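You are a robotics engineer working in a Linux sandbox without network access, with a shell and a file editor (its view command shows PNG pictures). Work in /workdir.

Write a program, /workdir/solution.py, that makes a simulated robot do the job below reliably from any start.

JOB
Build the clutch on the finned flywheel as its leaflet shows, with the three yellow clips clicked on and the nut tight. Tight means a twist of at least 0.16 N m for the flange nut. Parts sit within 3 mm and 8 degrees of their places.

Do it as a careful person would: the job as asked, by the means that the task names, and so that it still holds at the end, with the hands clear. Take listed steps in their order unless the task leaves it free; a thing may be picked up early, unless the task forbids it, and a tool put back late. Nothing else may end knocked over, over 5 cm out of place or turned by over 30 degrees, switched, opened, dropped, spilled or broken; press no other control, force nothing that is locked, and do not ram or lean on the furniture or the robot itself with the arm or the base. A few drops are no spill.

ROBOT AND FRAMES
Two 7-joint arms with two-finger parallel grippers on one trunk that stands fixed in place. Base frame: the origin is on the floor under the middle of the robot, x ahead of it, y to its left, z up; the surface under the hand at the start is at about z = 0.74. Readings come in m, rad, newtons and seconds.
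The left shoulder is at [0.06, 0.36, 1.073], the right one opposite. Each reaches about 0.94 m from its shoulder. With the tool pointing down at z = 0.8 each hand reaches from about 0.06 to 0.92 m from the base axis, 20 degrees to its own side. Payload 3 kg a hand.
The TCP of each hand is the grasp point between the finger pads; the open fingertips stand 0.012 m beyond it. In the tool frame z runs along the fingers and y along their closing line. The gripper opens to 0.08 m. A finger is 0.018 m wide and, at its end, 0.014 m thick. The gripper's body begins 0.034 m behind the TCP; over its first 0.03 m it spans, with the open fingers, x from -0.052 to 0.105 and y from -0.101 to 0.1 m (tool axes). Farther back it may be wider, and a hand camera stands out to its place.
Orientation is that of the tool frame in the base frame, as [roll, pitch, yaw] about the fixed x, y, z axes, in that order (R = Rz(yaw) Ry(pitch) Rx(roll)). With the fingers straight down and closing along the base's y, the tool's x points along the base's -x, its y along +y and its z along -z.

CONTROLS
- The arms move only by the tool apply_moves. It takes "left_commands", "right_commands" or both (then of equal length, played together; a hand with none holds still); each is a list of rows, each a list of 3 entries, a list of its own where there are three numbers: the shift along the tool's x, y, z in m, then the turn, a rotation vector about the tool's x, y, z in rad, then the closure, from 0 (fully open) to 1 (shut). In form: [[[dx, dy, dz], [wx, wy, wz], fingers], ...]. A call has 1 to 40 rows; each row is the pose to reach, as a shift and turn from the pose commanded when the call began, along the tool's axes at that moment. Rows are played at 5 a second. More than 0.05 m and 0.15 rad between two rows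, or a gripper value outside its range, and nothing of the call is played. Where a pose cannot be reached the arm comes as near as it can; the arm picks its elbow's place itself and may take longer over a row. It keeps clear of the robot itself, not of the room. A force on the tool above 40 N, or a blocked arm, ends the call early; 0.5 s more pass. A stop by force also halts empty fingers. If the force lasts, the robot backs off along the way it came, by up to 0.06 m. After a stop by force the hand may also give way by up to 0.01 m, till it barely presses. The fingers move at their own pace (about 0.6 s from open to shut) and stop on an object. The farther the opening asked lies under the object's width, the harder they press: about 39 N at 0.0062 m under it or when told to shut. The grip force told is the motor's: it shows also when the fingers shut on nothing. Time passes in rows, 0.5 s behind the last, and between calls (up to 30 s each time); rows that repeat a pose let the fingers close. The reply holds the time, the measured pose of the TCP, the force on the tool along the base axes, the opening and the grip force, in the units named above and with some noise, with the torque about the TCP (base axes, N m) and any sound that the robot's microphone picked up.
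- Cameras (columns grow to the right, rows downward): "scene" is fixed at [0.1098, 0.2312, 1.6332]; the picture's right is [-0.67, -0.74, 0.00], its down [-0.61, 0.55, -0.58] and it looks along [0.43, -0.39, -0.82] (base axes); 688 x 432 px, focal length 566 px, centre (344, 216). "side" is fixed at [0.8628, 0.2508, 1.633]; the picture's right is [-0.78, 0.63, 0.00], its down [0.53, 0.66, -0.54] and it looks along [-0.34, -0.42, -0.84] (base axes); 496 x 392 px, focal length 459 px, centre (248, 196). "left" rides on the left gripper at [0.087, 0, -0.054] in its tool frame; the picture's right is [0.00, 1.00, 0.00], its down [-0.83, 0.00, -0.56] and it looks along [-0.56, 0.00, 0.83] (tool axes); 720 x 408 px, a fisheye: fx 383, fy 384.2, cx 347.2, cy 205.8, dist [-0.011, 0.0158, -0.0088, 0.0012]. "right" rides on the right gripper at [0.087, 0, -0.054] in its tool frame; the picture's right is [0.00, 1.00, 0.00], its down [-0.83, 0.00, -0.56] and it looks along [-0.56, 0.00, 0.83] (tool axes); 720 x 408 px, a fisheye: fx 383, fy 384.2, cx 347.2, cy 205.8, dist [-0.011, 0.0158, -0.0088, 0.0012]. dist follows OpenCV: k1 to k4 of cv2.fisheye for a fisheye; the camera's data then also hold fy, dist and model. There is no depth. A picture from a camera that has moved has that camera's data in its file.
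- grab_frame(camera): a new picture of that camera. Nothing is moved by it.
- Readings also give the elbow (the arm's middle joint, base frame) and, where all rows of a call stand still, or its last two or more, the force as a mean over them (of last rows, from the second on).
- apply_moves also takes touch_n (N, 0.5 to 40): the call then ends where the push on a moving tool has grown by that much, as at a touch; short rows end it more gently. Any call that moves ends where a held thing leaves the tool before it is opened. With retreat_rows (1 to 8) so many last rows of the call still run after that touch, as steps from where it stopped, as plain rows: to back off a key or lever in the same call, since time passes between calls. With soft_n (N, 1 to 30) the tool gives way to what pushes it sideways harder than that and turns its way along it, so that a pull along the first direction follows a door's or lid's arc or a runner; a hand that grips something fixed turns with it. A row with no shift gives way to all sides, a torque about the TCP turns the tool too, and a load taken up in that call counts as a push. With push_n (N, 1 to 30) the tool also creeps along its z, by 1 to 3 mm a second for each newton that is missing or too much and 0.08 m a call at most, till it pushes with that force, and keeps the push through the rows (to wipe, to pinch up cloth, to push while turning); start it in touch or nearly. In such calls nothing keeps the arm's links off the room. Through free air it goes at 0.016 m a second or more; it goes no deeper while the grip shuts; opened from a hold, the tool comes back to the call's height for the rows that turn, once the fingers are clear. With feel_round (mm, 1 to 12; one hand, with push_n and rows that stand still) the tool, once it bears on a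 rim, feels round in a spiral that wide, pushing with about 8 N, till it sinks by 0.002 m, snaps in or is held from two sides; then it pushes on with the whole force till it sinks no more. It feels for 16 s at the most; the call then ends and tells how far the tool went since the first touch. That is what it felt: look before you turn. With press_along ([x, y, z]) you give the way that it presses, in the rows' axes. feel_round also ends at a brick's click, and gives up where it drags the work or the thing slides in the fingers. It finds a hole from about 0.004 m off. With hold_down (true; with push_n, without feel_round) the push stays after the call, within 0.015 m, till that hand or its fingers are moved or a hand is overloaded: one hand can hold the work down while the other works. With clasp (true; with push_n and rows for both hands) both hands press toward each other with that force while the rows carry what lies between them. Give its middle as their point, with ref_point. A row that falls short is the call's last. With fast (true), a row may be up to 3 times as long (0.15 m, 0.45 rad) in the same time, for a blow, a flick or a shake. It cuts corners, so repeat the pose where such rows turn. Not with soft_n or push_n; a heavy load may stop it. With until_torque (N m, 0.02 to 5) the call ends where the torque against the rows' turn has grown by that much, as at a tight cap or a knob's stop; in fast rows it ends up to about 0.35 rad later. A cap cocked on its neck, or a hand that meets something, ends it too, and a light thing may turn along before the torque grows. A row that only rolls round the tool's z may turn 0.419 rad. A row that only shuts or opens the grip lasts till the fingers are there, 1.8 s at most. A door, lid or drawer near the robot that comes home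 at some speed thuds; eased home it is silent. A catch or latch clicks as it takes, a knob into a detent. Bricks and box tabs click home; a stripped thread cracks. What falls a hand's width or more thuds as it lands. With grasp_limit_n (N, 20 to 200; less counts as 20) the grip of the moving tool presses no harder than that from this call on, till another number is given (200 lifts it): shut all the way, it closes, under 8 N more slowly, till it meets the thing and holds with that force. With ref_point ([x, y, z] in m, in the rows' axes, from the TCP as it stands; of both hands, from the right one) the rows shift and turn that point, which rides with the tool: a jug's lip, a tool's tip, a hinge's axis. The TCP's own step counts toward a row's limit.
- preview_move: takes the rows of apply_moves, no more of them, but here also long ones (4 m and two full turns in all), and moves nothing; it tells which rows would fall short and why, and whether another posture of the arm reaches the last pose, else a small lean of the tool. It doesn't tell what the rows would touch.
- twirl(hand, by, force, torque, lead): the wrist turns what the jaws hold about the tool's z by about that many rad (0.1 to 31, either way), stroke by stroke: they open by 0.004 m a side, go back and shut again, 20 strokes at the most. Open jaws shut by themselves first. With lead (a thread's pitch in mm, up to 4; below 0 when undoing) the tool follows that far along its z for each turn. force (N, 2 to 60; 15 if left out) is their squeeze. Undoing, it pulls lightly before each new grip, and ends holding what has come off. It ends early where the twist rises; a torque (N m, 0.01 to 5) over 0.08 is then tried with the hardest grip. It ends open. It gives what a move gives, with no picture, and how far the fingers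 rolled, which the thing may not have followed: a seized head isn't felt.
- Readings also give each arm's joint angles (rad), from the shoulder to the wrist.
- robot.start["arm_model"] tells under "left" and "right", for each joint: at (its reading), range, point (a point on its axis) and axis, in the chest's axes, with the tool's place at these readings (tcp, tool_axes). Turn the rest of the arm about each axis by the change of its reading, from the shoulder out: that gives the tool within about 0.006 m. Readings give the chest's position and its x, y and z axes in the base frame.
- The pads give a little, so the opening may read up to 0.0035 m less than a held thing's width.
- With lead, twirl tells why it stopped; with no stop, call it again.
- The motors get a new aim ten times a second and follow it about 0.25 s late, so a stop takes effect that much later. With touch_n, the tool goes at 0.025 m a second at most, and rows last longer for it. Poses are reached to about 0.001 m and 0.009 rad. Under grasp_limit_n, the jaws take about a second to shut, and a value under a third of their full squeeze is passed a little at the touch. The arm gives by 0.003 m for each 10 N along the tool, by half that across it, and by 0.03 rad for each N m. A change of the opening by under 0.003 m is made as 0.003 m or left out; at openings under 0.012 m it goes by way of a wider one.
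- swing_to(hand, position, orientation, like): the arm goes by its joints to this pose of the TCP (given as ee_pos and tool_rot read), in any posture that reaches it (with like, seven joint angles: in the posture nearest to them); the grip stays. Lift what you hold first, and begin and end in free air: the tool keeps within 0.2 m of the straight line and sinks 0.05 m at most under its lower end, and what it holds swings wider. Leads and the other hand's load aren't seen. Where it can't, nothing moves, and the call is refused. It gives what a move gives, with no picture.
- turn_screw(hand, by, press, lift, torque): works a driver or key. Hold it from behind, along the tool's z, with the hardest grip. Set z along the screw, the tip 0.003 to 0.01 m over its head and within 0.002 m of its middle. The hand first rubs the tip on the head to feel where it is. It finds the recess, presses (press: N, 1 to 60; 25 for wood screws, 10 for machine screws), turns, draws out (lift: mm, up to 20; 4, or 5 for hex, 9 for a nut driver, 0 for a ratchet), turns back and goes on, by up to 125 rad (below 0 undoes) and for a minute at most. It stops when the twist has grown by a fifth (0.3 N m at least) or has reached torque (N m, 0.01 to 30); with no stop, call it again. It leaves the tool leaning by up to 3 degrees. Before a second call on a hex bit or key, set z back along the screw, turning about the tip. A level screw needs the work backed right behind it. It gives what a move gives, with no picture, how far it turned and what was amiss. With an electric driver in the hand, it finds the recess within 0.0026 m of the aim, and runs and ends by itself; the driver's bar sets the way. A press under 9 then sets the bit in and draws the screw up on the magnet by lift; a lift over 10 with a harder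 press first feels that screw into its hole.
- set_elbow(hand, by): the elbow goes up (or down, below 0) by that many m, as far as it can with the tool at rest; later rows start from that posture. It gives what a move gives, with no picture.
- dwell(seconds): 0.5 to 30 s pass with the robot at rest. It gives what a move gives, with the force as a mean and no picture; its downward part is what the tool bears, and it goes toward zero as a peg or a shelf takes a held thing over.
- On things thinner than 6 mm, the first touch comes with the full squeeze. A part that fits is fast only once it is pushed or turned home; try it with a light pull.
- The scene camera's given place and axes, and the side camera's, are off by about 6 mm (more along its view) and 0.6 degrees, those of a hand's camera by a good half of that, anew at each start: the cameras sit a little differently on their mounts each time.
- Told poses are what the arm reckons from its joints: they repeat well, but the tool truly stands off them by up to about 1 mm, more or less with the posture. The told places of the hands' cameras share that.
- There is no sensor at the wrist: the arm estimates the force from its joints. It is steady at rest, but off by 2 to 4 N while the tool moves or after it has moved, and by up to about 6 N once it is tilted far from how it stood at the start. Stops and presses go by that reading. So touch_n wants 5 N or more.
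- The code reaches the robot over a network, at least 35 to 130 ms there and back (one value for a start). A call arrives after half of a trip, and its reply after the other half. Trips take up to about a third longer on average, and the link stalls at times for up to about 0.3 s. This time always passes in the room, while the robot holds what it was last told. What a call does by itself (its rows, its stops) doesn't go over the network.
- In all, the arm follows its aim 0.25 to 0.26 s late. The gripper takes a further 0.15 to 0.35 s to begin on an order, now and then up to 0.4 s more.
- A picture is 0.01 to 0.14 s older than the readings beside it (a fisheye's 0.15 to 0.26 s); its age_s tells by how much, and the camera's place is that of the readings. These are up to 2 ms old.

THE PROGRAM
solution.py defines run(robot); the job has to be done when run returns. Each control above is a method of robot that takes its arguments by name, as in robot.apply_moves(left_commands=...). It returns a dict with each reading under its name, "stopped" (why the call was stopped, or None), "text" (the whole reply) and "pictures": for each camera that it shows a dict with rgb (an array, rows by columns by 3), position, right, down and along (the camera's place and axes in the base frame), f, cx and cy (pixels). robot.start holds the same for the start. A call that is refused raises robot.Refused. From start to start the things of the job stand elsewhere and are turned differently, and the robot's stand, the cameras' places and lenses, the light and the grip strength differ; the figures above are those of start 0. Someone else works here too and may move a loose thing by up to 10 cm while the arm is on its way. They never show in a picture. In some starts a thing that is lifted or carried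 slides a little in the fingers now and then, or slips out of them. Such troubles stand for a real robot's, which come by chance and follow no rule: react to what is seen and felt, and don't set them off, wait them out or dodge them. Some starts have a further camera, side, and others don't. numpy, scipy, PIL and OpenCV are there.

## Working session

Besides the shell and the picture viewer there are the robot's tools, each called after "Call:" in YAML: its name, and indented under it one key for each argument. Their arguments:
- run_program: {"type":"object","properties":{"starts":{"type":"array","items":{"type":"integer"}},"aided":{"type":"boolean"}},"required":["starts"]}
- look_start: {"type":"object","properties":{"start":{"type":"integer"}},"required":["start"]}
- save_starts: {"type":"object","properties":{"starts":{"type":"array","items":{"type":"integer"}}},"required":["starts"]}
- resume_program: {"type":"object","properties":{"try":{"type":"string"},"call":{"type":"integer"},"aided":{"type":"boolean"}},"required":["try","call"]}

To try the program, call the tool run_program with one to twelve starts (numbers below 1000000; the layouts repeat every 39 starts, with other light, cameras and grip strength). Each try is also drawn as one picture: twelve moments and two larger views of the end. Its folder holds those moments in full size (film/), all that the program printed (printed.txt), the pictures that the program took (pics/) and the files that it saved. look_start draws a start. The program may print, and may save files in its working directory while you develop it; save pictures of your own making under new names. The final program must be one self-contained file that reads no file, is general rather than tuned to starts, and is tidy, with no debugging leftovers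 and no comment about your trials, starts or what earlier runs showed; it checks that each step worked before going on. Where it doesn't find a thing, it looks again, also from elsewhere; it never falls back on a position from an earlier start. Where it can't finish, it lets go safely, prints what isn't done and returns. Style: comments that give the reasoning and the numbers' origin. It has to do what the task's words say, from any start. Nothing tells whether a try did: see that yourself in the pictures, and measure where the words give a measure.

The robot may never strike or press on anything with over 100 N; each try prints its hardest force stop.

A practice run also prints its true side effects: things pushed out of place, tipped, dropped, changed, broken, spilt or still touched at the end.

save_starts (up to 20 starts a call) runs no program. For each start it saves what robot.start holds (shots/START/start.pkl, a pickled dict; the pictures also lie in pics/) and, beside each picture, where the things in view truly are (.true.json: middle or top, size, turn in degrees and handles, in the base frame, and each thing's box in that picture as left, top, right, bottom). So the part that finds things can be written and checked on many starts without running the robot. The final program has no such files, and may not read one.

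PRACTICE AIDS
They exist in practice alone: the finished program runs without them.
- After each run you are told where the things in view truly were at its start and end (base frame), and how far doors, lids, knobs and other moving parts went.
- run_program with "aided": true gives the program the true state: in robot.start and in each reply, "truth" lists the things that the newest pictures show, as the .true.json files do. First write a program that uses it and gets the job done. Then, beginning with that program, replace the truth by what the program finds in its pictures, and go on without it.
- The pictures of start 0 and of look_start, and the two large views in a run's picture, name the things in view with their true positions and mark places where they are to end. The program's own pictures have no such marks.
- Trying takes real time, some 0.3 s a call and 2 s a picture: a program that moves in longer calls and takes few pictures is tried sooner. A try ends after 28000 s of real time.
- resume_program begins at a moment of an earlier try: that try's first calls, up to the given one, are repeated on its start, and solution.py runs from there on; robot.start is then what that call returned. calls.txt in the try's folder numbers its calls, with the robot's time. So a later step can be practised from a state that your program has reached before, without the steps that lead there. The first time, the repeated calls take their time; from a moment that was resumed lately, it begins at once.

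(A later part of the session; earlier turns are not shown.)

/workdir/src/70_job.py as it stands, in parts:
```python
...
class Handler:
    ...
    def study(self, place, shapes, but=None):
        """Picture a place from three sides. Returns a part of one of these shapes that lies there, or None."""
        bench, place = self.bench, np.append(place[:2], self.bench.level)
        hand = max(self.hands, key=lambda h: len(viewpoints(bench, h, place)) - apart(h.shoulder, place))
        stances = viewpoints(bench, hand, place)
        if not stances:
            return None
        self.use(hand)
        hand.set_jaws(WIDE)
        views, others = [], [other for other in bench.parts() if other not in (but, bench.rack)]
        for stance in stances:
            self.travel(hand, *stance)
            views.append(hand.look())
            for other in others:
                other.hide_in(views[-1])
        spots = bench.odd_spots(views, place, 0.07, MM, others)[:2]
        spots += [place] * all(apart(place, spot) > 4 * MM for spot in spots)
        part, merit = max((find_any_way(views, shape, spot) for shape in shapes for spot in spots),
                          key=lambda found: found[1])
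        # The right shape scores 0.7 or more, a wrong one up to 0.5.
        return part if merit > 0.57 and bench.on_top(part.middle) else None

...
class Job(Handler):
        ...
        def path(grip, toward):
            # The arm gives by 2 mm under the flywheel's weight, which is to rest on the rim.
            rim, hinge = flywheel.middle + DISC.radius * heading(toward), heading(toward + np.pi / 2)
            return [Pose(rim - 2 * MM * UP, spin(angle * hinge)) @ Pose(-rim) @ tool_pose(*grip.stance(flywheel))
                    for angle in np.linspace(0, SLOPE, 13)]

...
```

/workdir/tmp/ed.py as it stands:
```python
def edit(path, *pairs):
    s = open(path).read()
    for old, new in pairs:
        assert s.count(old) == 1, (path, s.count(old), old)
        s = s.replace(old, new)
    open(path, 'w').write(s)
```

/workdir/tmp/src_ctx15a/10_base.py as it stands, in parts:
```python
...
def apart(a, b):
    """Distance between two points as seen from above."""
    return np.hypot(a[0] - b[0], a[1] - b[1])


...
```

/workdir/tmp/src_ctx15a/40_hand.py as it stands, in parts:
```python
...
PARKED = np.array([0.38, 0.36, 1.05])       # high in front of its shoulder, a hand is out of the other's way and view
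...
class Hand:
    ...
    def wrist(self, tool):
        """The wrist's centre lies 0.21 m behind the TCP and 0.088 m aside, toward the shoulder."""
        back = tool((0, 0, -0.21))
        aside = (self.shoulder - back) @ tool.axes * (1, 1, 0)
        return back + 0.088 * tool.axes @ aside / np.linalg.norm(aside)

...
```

```bash
cd /workdir && grep -v "route ->" runs/066_start182/log.txt | grep -B22 "PRINT Setback 5" | cut -c1-200; cat src/40_hand.py
```

```text
 871  1150    locate -> False shoe [ 479.9 -108.4    0.5] y-151.7 t0.00 m0.37 
 871  1150    study ['shoe'] [ 470. -130.]
 872  1152     . r [ 470.2 -133.1  100.7] o79.8 g0 F [0.4, 0.1, 0.2] Tz -0.05 e-289  
 873  1156     . r [ 470.4 -129.9  110.6] o79.8 g0 F [-1.2, -0.8, -3.1] Tz 0.02 e-287 swing 
 875  1157     look -> pic 235 yaw -0.79 lean -0.00
 876  1159     . r [ 470.6 -130.1  110.4] o79.8 g0 F [-1.5, 0.7, -0.7] Tz -0.04 e-292 swing 
 878  1160     look -> pic 236 yaw 0.53 lean -0.00
 879  1163     . r [ 470.5 -129.9  110.4] o79.8 g0 F [-1.2, -0.9, -2.0] Tz -0.01 e-294 swing 
 881  1164     look -> pic 237 yaw 1.83 lean -0.00
 881  1164       any_way shoe [ 473.2 -133.7] [ 472.3 -127.1   36.3] y-149.5 t1.57 merit 0.85 m0.85
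 881  1164       any_way shoe [ 470. -130.] [ 472.3 -127.1   36.3] y-149.5 t1.57 merit 0.85 m0.85
 881  1164    study -> shoe [ 472.3 -127.1   36.3] y-149.5 t1.57 ax [ 0.51 -0.86  0.  ] 
 881  1164   fetch shoe
 881  1164    take shoe [ 472.3 -127.1   36.3] y-149.5 t1.57 right yaw -1.04 lean -0.80 feel 0
 882  1173     . r [ 470.5 -129.8  110.5] o61.6 g0 F [-0.9, -1.0, -2.0] Tz -0.01 e-294  
 883  1174     . r [ 470.1 -129.8  140.6] o61.6 g0 F [-0.2, -0.6, -2.1] Tz -0.11 e-305  
 884  1178     . r [ 519.6 -214.7  100.9] o61.6 g0 F [-4.5, 1.7, -1.5] Tz 0.15 e-341 swing 
 885  1179     . r [ 493.5 -170.1   51.3] o61.6 g0 F [-1.7, 1.5, -1.3] Tz 0.31 e-325  
 887  1180     look -> pic 238 yaw -1.04 lean -0.80
 888  1181     . r [ 489.4 -163.4   43.9] o61.6 g0 F [-0.5, 1.0, -1.2] Tz 0.34 e-321  
 889  1183     . r [ 476.3 -140.4   17.2] o61.6 g0 F [-3.2, -0.2, -1.5] Tz 0.15 e-312 {'touch_n': 8} 
 890  1186     . r [ 476.4 -140.4   17.4] o0.0 g24 F [-2.2, 0.0, -1.4] Tz 0.06 e-312  
 890  1186  PRINT Setback 5: the jaws closed to 0.0 mm on the shoe.

# ---------------------------------------------------------------------------
# The arms
# ---------------------------------------------------------------------------

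STILL = ((0, 0, 0), (0, 0, 0))      # a row with no shift and no turn
REACH = 0.695           # shoulder to wrist; the arm is straight at 0.72
FOLDED = 0.225          # and its elbow comes to its stop at 0.215
PARKED = np.array([0.38, 0.36, 1.05])       # high in front of its shoulder, a hand is out of the other's way and view
HOVER = 0.855           # the TCP's height from which a hand comes down to a part: 0.115 m above the table


def descent(pos, yaw, lean):
    """The poses on the way down to a stance, along the tool's axis."""
    return [tool_pose(at, yaw, lean) for at in np.linspace(back_to(max(HOVER, pos[2]), pos, yaw, lean), pos, 6)]


class Hand:
    """One arm with its gripper and camera. Its yaw is counted on past a full turn, as the last joint is."""

    def __init__(self, robot, side):
        self.robot, self.side = robot, side
        self.out = 1 if side == "left" else -1          # the way along y to its own side
        start = robot.start
        self.model = {k: np.array(v) for k, v in start["arm_model"][side].items()}
        self.chest = Pose(start["chest position"], np.array(start["chest axes"]).T)
        self.shoulder = self.chest(self.model["point"][0])
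        self.snapped = False    # set when a snap is heard while this hand works
        self.read(start)
        self.told_mount = self.mount = self.pose.inverse() @ camera_pose(start["pictures"][side])
        self.yaw, self.lean = bearing(self.pose.axes[:, 1]) - np.pi / 2, 0.0
        self.closure = float(np.clip(1 - self.opening / WIDE, 0, 1))
        self.wood = None        # the table's chroma to this hand's camera
        self.load = None

    def read(self, reply):
        mine = lambda name: np.array(reply[f"{self.side}_{name}"], float)
        self.pose = Pose(mine("ee_pos"), Rotation.from_euler("xyz", mine("tool_rot")).as_matrix())
        self.opening, self.joints = float(mine("opening")), mine("joint angles")
        self.force, self.torque = mine("contact_force"), mine("torque")
        self.stopped = reply["stopped"]
        self.snapped |= any(line.startswith("heard") and "snap" in line for line in reply["text"].splitlines())

    @property
    def pos(self):
        return self.pose.pos

    def look(self):
        """A picture is up to 0.26 s old, so the arm first rests for longer than that."""
        self.read(self.robot.dwell(seconds=0.5))
        return View(self, self.robot.grab_frame(camera=self.side)["pictures"][self.side])

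    def play(self, rows, **options):
        """Play rows of (shift, turn) with the jaws as they were last told."""
        rows = [[[float(v) for v in shift], [float(v) for v in turn], self.closure] for shift, turn in rows]
        self.read(self.robot.apply_moves(**{f"{self.side}_commands": rows}, **options))

    def follow(self, stances, **options):
        """Pass through these stances (position, yaw, lean), one in each row. False if it was stopped."""
        for batch in (stances[i:i + 40] for i in range(0, len(stances), 40)):
            start = self.pose
            # What the tool stands off its nominal attitude is taken out on the way.
            slack = Rotation.from_matrix(tool_axes(self.yaw, self.lean).T @ start.axes).as_rotvec()
            turns = [start.axes.T @ tool_axes(yaw, lean) @ spin(left * slack)
                     for (_, yaw, lean), left in zip(batch, np.linspace(1, 0, len(batch) + 1)[1:])]
            self.play([((stance[0] - start.pos) @ start.axes, Rotation.from_matrix(turn).as_rotvec())
                       for stance, turn in zip(batch, turns)], **options)
            _, self.yaw, self.lean = batch[-1]
            if self.stopped:
                self.take_attitude()
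                return False
        return True

    def pass_through(self, poses):
        """The same for any poses of the tool, which has to end in the attitude in which it began."""
        steps = [self.pose.inverse() @ pose for pose in poses]
        self.play([(step.pos, Rotation.from_matrix(step.axes).as_rotvec()) for step in steps])

    def turn_to(self, yaw, lean):
        """How far the tool has to turn for this attitude."""
        return abs(yaw - self.yaw) + abs(lean - self.lean)

    def shares(self, length, yaw, lean, pace):
        """For each row of a move, the share of it that is then done.

        It eases in and out, with rows up to 1.3 times the mean; so 0.11 rad keeps under the limit of 0.15.
        """
        slack = Rotation.from_matrix(tool_axes(self.yaw, self.lean).T @ self.pose.axes).magnitude()
        angle = self.turn_to(yaw, lean) + slack
        shares = np.linspace(0, 1, 1 + int(np.ceil(max(1, length / pace, angle / 0.11))))
        return shares - 0.3 * np.sin(TURN * shares) / TURN

    def move(self, pos, yaw=None, lean=None, pace=0.02, **options):
        """Go straight to a stance; pace is the mean length of a row. False if it was stopped."""
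        start = self.pos, self.yaw, self.lean
        end = pos, self.yaw if yaw is None else yaw, self.lean if lean is None else lean
        return self.follow([[a + share * (b - a) for a, b in zip(start, end)]
                            for share in self.shares(np.linalg.norm(pos - self.pos), *end[1:], pace)[1:]], **options)

    def roll(self, angle, sink=0.0, step=0.35, wait=0, **options):
        """Turn the upright tool clockwise, as seen from above, and go down by sink meanwhile."""
        shares = np.linspace(0, 1, 2 + int(abs(angle) / step))[1:]
        self.play([STILL] * wait + [((0, 0, s * sink), (0, 0, s * angle)) for s in shares], **options)
        self.take_attitude()

    def take_attitude(self):
        """Take yaw and lean from the readings; a lean within the arm's accuracy counts as none."""
        ahead = bearing(self.pose.axes[:, 1]) - np.pi / 2
        self.yaw = self.wound(ahead, self.pos)
        self.lean = np.round(np.arcsin(self.pose.axes[:, 2] @ heading(ahead)) / 0.05) * 0.05

    def chain(self, joints):
        """The tool's pose at these joint angles, and each joint's axis and a point on it."""
        frame, axes, points = self.chest, [], []
        for turn, axis, point in zip(joints - self.model["at"], self.model["axis"], self.model["point"]):
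            axes.append(frame.axes @ axis)
            points.append(frame(point))
            frame = frame @ Pose(point, spin(turn * axis)) @ Pose(-point)
        return frame @ Pose(self.model["tcp"], self.model["tool_axes"].T), np.array(axes), np.array(points)

    def toward(self, joints, goal, free=1):
        """Joint angles that bring the tool nearer to this pose, by the least motion of the free joints."""
        tool, axes, points = self.chain(joints)
        miss = np.r_[goal.pos - tool.pos, Rotation.from_matrix(goal.axes @ tool.axes.T).as_rotvec()]
        effect = np.c_[np.cross(axes, tool.pos - points), axes].T * free
        return joints + np.clip(np.linalg.lstsq(effect, miss, rcond=0.01)[0], -0.4, 0.4)

    def posture(self, pos, yaw, lean):
        """Joint angles for this stance with the upper arm untwisted, which keeps the elbow on top."""
        ahead, goal = bearing(pos - self.shoulder), tool_pose(pos, yaw, lean)
        # The first guess points the arm at the place, with the elbow bent as for the middle of the table.
        joints = np.array([-self.out * ahead, 0.4, 0, 2.0, 0, 0.75, -self.out * (ahead - yaw)])
        for _ in range(10):
            joints = self.toward(joints, goal, free=(1, 1, 0, 1, 1, 1, 1))
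        return np.clip(joints, *self.model["range"].T)

    def can_follow(self, joints, poses):
        """Whether rows through these poses keep the joints off their stops, and the elbow off the wall.

        In rows all joints share a turn of the tool, which swings the elbow by 30 mm for each rad.
        The wall stands 0.17 m beside the shoulder, and the forearm takes 0.11 m of that.
        """
        def outward(joints):
            return self.out * (self.chain(joints)[2][3, 1] - self.shoulder[1])

        most = max(outward(joints), 0.035) + 5 * MM
        for pose in poses:
            joints = self.toward(joints, pose)
            if outward(joints) > most or (joints != np.clip(joints, *self.model["range"].T)).any():
                return False
        return True

    def swing(self, pos, yaw, lean):
        """Go by the joints. Over many straight moves the elbow would wander, and a wall stands close beside it."""
        try:
            self.read(self.robot.swing_to(
                hand=self.side, position=pos.tolist(), like=self.posture(pos, yaw, lean).tolist(),
                orientation=Rotation.from_matrix(tool_axes(yaw, lean)).as_euler("xyz").tolist()))
        except self.robot.Refused:
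            self.move(pos, yaw, lean)
        self.take_attitude()

    def settle(self, pos):
        """Take out the last half millimetre that friction in the joints leaves."""
        for _ in range(2):
            if apart(pos, self.pos) > 0.4 * MM:
                self.move(self.pos + 0.7 * (pos - self.pos))

    def press(self, force, rows):
        """Push along the fingers with this force, for so many rows of 0.2 s."""
        self.play([STILL] * rows, push_n=force)

    def press_slowly(self, force):
        """Go along the fingers at 5 mm a second till this force is felt, after which the hand gives way by itself.

        For a snap fit: a controlled push would lunge forward as its resistance drops away.
        """
        self.play([((0, 0, depth * MM), STILL[1]) for depth in range(1, 26)], touch_n=force)

    def ease(self):
        """Take a push off again: the arm gives 0.3 mm for each newton."""
        self.play([((0, 0, -0.3 * MM * max(self.force[2], 0)), STILL[1])] * 2)

    def set_jaws(self, opening):
        """The first row lasts till the fingers are there; two more let the grip settle."""
        self.closure = float(np.clip(1 - opening / WIDE, 0, 1))
        self.play([STILL] * 3)
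        if self.stopped:        # a fingertip that catches on an edge halts them, and the hand then gives way
            self.play([STILL] * 3)

    def mid_yaw(self, pos):
        """The yaw at which the last joint is in the middle of its range."""
        return bearing(pos - self.shoulder) + self.out * self.model["range"][6].mean()

    def wound(self, yaw, pos):
        """The yaw, give or take whole turns, that lies nearest to that."""
        return self.mid_yaw(pos) + wrap(yaw - self.mid_yaw(pos))

    def yaw_range(self, pos):
        """The yaws that keep the last joint 0.2 rad off its stops."""
        half = np.ptp(self.model["range"][6]) / 2 - 0.2
        return self.mid_yaw(pos) - half, self.mid_yaw(pos) + half

    def can_descend(self, pos, yaw, lean):
        """Whether the arm gets above a stance and down to it: a slow but full test.

        At steep leans the wrist's joints come to their stops, and the arm would then swing its elbow out to the wall.
        """
        poses = descent(pos, yaw, lean)
        joints = self.posture(poses[0].pos, yaw, lean)
        miss = poses[0].inverse() @ self.chain(joints)[0]
        return (np.linalg.norm(miss.pos) < 2 * MM and Rotation.from_matrix(miss.axes).magnitude() < 0.02
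                and self.can_follow(joints, poses))

    def wrist(self, tool):
        """The wrist's centre lies 0.21 m behind the TCP and 0.088 m aside, toward the shoulder."""
        back = tool((0, 0, -0.21))
        aside = (self.shoulder - back) @ tool.axes * (1, 1, 0)
        return back + 0.088 * tool.axes @ aside / np.linalg.norm(aside)

    def stretch(self, pos, yaw, lean=0.0):
        """How far the wrist is from the shoulder; without end for a stance that is barred in another way."""
        (low, high), wrist = self.yaw_range(pos), self.wrist(tool_pose(pos, yaw, lean))
        arm = wrist - self.shoulder
        # A wrist that is below the shoulder has to come down past its height.
        folded = np.linalg.norm(arm * (1, 1, arm[2] > 0)) < FOLDED
        # It needs 0.09 m, and the other hand, which is parked meanwhile, 0.1 m.
        crowded = apart(wrist, PARKED * (1, -self.out, 1)) < 0.24
        return np.linalg.norm(arm) if low <= yaw <= high and not folded and not crowded else np.inf

    def room(self, points, tool, opening):
        """How near the hand and wrist come to any of these points, 30 mm counting as ample."""
        points = points[np.linalg.norm(points - tool((0, 0, -0.15)), axis=1) < 0.25]
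        p = tool.inverse()(points) / MM
        p[:, 1] = abs(p[:, 1])
        half = opening / 2 / MM
        # One half of the gripper as boxes in the tool frame, in mm; then the flange behind it and the wrist.
        boxes = [((-9, 0, -6), (9, half + 14, 12)),          # fingers and what they close over
                 ((-11, 0, -34), (11, half + 27, -6)),       # their roots
                 ((-52, 0, -110), (40, 101, -34)),           # body
                 ((40, 0, -64), (105, 35, -34)),             # camera
                 ((40, 0, -110), (125, 35, -64))]
        gaps = [np.linalg.norm(np.maximum(np.maximum(low - p, p - high), 0), axis=1) for low, high in boxes]
        gaps.append(np.hypot(np.maximum(np.hypot(p[:, 0], p[:, 1]) - 65, 0), np.maximum(p[:, 2] + 110, 0)))
        gaps.append(np.linalg.norm(points - self.wrist(tool), axis=1) / MM - 90)
        return np.min(gaps, initial=30) * MM
```

```bash
cd /workdir && python3 - <<'E'
import sys; sys.path.insert(0,'tmp')
from ed import edit
edit('src/40_hand.py',
('''        # It needs 0.09 m, and the other hand, which is parked meanwhile, 0.1 m.
        crowded = apart(wrist, PARKED * (1, -self.out, 1)) < 0.24''',
'''        # It needs 0.09 m, and the other arm, which is parked meanwhile, 0.1 m.
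        crowded = apart(wrist, (min(wrist[0], PARKED[0]), -self.out * PARKED[1])) < 0.24'''))
E
grep -v "route ->\|look ->\| \. [lr] " runs/066_start184/log.txt | grep "INJECT\|PRINT\|tip_fl\|====\|study ->\|fetch" | cut -c1-150 | head -50;  grep -v "route ->\|look ->\| \. [lr] " runs/066_start187/log.txt | grep "INJECT\|PRINT\|tip_fl\|study\|fetch\|find_fallen" | cut -c1-150 | tail -32
```

```text
  50    69  PRINT Setback 1: the flywheel is not where it was.
 109   151  mount ======== shim
 135   182   PRINT Putting it back, as the shim has slid in the fingers.
 140   192  mount ======== shim
 172   225  mount ======== shim
 202   261  mount ======== shim
 228   293   PRINT Putting it back, as the shim has slid in the fingers.
 233   302  mount ======== shim
 271   340  mount ======== shoe
 289   364   PRINT INJECT shoe flywheel [520. -79.]
 292   369  PRINT Setback 2: the shoe has left the fingers.
 413   532    study -> None
 420   549    study -> shoe [289.4 422.8  37.6] y-37.9 t1.74 ax [-0.99  0.01 -0.17] 
 431   567  mount ======== shoe
 465   607  PRINT Setback 3: the shoe would not go on.
 586   775    study -> None
 597   797    study -> None
 597   797    study -> None
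 609   825    study -> None
 619   848    study -> None
 624   860  mount ======== shoe
 640   875   tip_flywheel 
 655   901  PRINT Setback 4: a shoe was not to be seen on the table.
 773  1055    study -> shoe [490.1 -49.   34.9] y87.9 t1.57 ax [-1.    0.03 -0.  ] 
 777  1065  mount ======== shoe
 817  1106  mount ======== shoe
 827  1119    study -> shoe [490.1 -49.   34.7] y88.1 t1.57 ax [-1.    0.03 -0.  ] 
 827  1119   fetch shoe
 839  1142  PRINT Setback 5: the shoe has left the fingers.
 959  1306    study -> shoe [489.7 -44.3  34.7] y93.9 t1.57 ax [-1.   -0.07  0.  ] 
 963  1316  mount ======== shoe
 973  1330    study -> shoe [489.8 -44.3  34.6] y93.9 t1.57 ax [-1.   -0.07  0.  ] 
 973  1330   fetch shoe
 989  1366  PRINT Setback 6: the shoe has left the fingers.
1035  1434  mount ======== shoe
1062  1469  mount ======== shoe
1066  1477   fetch shoe
1080  1500  mount ======== shoe
1097  1524   PRINT INJECT shoe clip [ 588. -351.]
1100  1528  PRINT Setback 7: the shoe has left the fingers.
1146  1595  mount ======== shoe
1149  1599   fetch shoe
1166  1622  mount ======== shoe
1193  1652  mount ======== clip
1207  1671   PRINT INJECT clip rack [629.  75.]
1210  1675  PRINT Setback 8: the clip has left the fingers.
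1256  1736  mount ======== clip
1284  1773  mount ======== clip
1297  1794    study -> clip [ 485.  -305.7   -0.9] y0.0 t0.00 ax [0. 0. 1.] 
1324  1830  mount ======== clip
 417   509   PRINT INJECT clip flywheel [ 544. -181.]
 420   514  PRINT Setback 2: the clip has left the fingers.
 462   560   find_fallen spots []
 475   581    study ['clip'] [ 647.  -255.8]
 485   595    study -> clip [ 649.  -257.9    6.3] y87.2 t1.57 ax [-1.    0.05 -0.  ] 
 485   595   fetch clip
 507   629   fetch clip
 529   660    study ['clip'] [380. -20.]
 539   674    study -> clip [383.2 -23.    6.5] y20.3 t1.60 ax [-0.4   0.92 -0.03] 
 539   674   fetch clip
 647   806  PRINT Setback 3: the bush has left the fingers.
 689   852   find_fallen spots []
 753   929   PRINT INJECT drum nut [ 662. -152.]
 756   934  PRINT Setback 4: the drum has left the fingers.
 868  1057   find_fallen spots [[692.0, 427.0]]
 868  1057    study ['nut'] [691.7 426.7]
 879  1080    study -> None
 928  1161   tip_flywheel 
 943  1185  PRINT Setback 5: a nut was not to be seen on the table.
 983  1228   find_fallen spots []
1007  1265   PRINT INJECT nut flywheel [ 577. -133.]
1010  1269  PRINT Setback 6: the nut has left the fingers.
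1121  1395   find_fallen spots [[612.0, -143.0], [694.0, 422.0]]
1121  1395    study ['nut'] [ 612.4 -143. ]
1131  1414    study -> nut [ 612.4 -151.8   12.9] y-28.0 t1.91 ax [ 0.19  0.92 -0.34] 
1147  1447    study ['nut'] [ 612.4 -151.8]
1157  1462    study -> nut [ 612.7 -151.6   12.9] y135.4 t1.89 ax [ 0.2   0.93 -0.31] 
1157  1462   fetch nut
1176  1502    study ['nut'] [360. -40.]
1186  1518    study -> nut [361.3 -43.9  12.5] y-170.3 t1.89 ax [ 0.82 -0.47 -0.31] 
1186  1518   fetch nut
1345  1770  PRINT The clutch is built.
```

```bash
cd /workdir && awk '$1>=827 && $1<=839 || $1>=973 && $1<=989' runs/066_start184/log.txt | grep -v "route ->" | cut -c1-160; awk '$1>=841 && $1<=868' runs/066_start182/log.txt | grep -v "route ->" | cut -c1-160 | tail -22;  awk '$1>=925 && $1<=945' runs/066_start182/log.txt | grep "survey ->\|study ->\|locate" | cut -c1-160
```

```text
 827  1119     look -> pic 222 yaw 1.83 lean 0.00
 827  1119       any_way shoe [484.6 -45.2] [490.1 -49.   34.7] y88.1 t1.57 merit 0.84 m0.84
 827  1119       any_way shoe [490.4 -44.8] [490.1 -49.1  34.7] y88.1 t1.57 merit 0.83 m0.83
 827  1119    study -> shoe [490.1 -49.   34.7] y88.1 t1.57 ax [-1.    0.03 -0.  ] 
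 827  1119   fetch shoe
 827  1119    take shoe [490.1 -49.   34.7] y88.1 t1.57 right yaw 3.11 lean -0.80 feel 0
 828  1128     . r [490.8 -44.9 108.7] o61.7 g0 F [0.2, -1.8, 0.0] Tz 0.05 e-255  
 829  1131     . r [391.1 -41.9 100.2] o61.7 g0 F [0.0, -3.4, 2.1] Tz 0.22 e-249 swing 
 830  1132     . r [442.1 -44.9  49.6] o61.7 g0 F [-0.7, -2.6, 2.0] Tz 0.14 e-213  
 832  1134     look -> pic 223 yaw 3.11 lean -0.80
 833  1134     . r [450.8 -43.4  41.5] o61.7 g0 F [-0.2, -3.6, 3.2] Tz 0.41 e-208  
 834  1135     . r [450.3 -43.9  41.6] o61.7 g0 F [-0.1, -0.8, 2.4] Tz 0.25 e-209  
 835  1138     . r [477.1 -44.9  16.5] o61.7 g0 F [-1.0, -2.2, 2.7] Tz 0.37 e-197 {'touch_n': 8} 
 836  1140     . r [476.9 -44.6  16.4] o48.6 g30 F [0.4, -2.6, 3.4] Tz 0.37 e-196  
 838  1141     look -> pic 224 yaw 3.11 lean -0.80
 838  1141       refit shoe [ 0.1 -1.7  0.1] m0.79
 839  1142     . r [470.2 -43.6  24.2] o34.6 g30 F [0.8, -3.7, 2.4] Tz 0.2 e-201  ['stopped in row 3 (right hand): the held thing left the tool; the commanded p
 839  1142  PRINT Setback 5: the shoe has left the fingers.
 973  1330     look -> pic 264 yaw 1.83 lean 0.00
 973  1330       any_way shoe [484.1 -41.3] [489.8 -44.3  34.6] y93.9 t1.57 merit 0.84 m0.84
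 973  1330       any_way shoe [489.5 -40.2] [489.8 -44.4  34.6] y94.0 t1.57 merit 0.83 m0.83
 973  1330    study -> shoe [489.8 -44.3  34.6] y93.9 t1.57 ax [-1.   -0.07  0.  ] 
 973  1330   fetch shoe
 973  1330    take shoe [489.8 -44.3  34.6] y93.9 t1.57 right yaw 3.21 lean -0.80 feel 0
 974  1339     . r [489.7 -40.5 109.1] o61.6 g0 F [0.6, -1.6, 0.5] Tz -0.03 e-254  
 975  1343     . r [390.  -46.9  99.7] o61.6 g0 F [0.6, -2.8, 2.9] Tz 0.24 e-256 swing 
 976  1344     . r [441.9 -44.8  49.3] o61.6 g0 F [0.4, -2.2, 3.6] Tz 0.2 e-219  
 978  1345     look -> pic 265 yaw 3.21 lean -0.80
 979  1346     . r [449.8 -43.1  41.1] o61.6 g0 F [0.5, -1.7, 1.2] Tz 0.34 e-215  
 980  1349     . r [476.  -41.1  16.2] o61.6 g0 F [0.0, -1.9, 2.0] Tz 0.4 e-203 {'touch_n': 8} 
 981  1351     . r [476.  -41.   16.3] o48.6 g30 F [0.1, -1.7, 1.7] Tz 0.38 e-204  
 983  1352     look -> pic 266 yaw 3.21 lean -0.80
 983  1352       refit shoe [-0.  -1.5 -0.1] m0.77
 984  1354     . r [461.  -42.6  31.7] o48.6 g30 F [0.3, -2.7, 0.6] Tz 0.25 e-211  
 984  1354    put_down shoe
 984  1354     carry -> False
 985  1356     . r [384.3 -47.3 104.9] o48.6 g29 F [-0.5, -1.6, 1.3] Tz 0.16 e-261  
 986  1358     . r [384.7 -47.8 144.9] o48.6 g30 F [0.4, -2.1, 0.8] Tz 0.27 e-290  
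 987  1362     . r [ 358.1 -157.7  104.8] o48.6 g30 F [2.7, -1.2, -1.0] Tz 0.32 e-313 swing 
 988  1364     . r [ 357.  -135.8   38.6] o48.6 g30 F [0.8, -0.7, 1.4] Tz 0.16 e-249  
 989  1366     . r [ 358.7 -128.8   18.7] o27.6 g23 F [-0.6, -0.4, 1.8] Tz 0.13 e-235 {'touch_n': 6} ['stopped in row 8 (right hand): the held thing left the to
 989  1366  PRINT Setback 6: the shoe has left the fingers.
 851  1114   fetch shoe
 851  1114    take shoe [ 597.2 -157.4   36.3] y150.1 t1.57 right yaw -0.52 lean 0.00 feel 0
 852  1126     . r [ 594.  -154.9  110.5] o20.0 g0 F [-1.6, 2.3, -2.2] Tz 0.09 e-291  
 853  1130     . r [ 590.5 -160.6  100.9] o20.0 g0 F [-1.7, 0.5, -2.3] Tz 0.11 e-287 swing 
 854  1131     . r [ 591.  -160.3   50.8] o20.0 g0 F [-1.3, -0.2, 0.0] Tz 0.14 e-277  
 856  1132     look -> pic 232 yaw -0.52 lean 0.00
 857  1133     . r [ 592.  -160.4   43.4] o20.0 g0 F [0.4, 0.5, 0.2] Tz 0.16 e-276  
 858  1133     . r [ 591.2 -161.    43.7] o20.0 g0 F [-0.3, -0.5, -0.3] Tz 0.07 e-277  
 859  1135     . r [ 591.6 -160.4   20.3] o20.0 g0 F [-1.8, -0.4, -2.8] Tz 0.09 e-269 {'touch_n': 8} 
 860  1137     . r [ 591.9 -160.3   20.1] o11.7 g30 F [-1.3, 0.1, -2.3] Tz 0.13 e-269  
 862  1138     look -> pic 233 yaw -0.52 lean 0.00
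 862  1138       refit shoe [ 0.  -0.8 -0. ] m0.76
 863  1139     . r [ 591.6 -160.6   34.7] o11.7 g30 F [0.2, 0.7, -2.1] Tz -0.14 e-275  
 863  1139    put_down shoe
 864  1140      . r [ 591.2 -160.8   39.4] o11.7 g30 F [-0.6, 0.9, -2.8] Tz -0.19 e-273  
 865  1143      . r [ 472.7 -135.3   29.8] o11.7 g30 F [0.1, -1.7, -3.1] Tz -0.01 e-291  
 865  1143     carry -> True
 866  1144     . r [ 472.8 -134.    20.1] o11.7 g30 F [-0.2, 0.9, -1.0] Tz 0.03 e-288 {'touch_n': 6} 
 867  1146     . r [ 472.6 -133.6   20.1] o19.8 g0 F [-0.2, 0.7, -2.6] Tz 0.02 e-285  
 868  1147     . r [ 472.7 -134.   100.7] o19.8 g0 F [0.3, 0.4, -2.6] Tz -0.09 e-308  
 868  1147  mount ======== shoe
 868  1147   examine shoe [ 479.9 -108.4    0.5] y-151.7 t0.00 right yaw 1.05 lean 0.00 feel 0
 932  1232   survey -> fw [ 716.9 -168.     0.5] y104.0 t0.00; drum [ 700. -313.]; bush [657.  20.]; shoe [459. -96.]; shoe [711. 187.]; nut [ 680. -403.]; clip
 936  1249   locate_by_drum -> None
 936  1249   locate -> True flywheel [ 717.6 -168.4    0.5] y103.4 t0.00 m0.70 
 939  1253    locate -> True shoe [481.9 -87.3   0.5] y162.7 t0.00 m0.99 
```

```bash
cd /workdir && sed -i 's/return part if merit > 0.57 and/return part if merit > 0.6 and/' src/70_job.py && awk 'length>120' src/*.py; dev/build.sh dev/trace.py dev/inject.py; df -h /workdir | tail -1; du -sh runs
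```

```text
/dev/vda        252G  5.5G   76G   7% /
3.8G	runs
```

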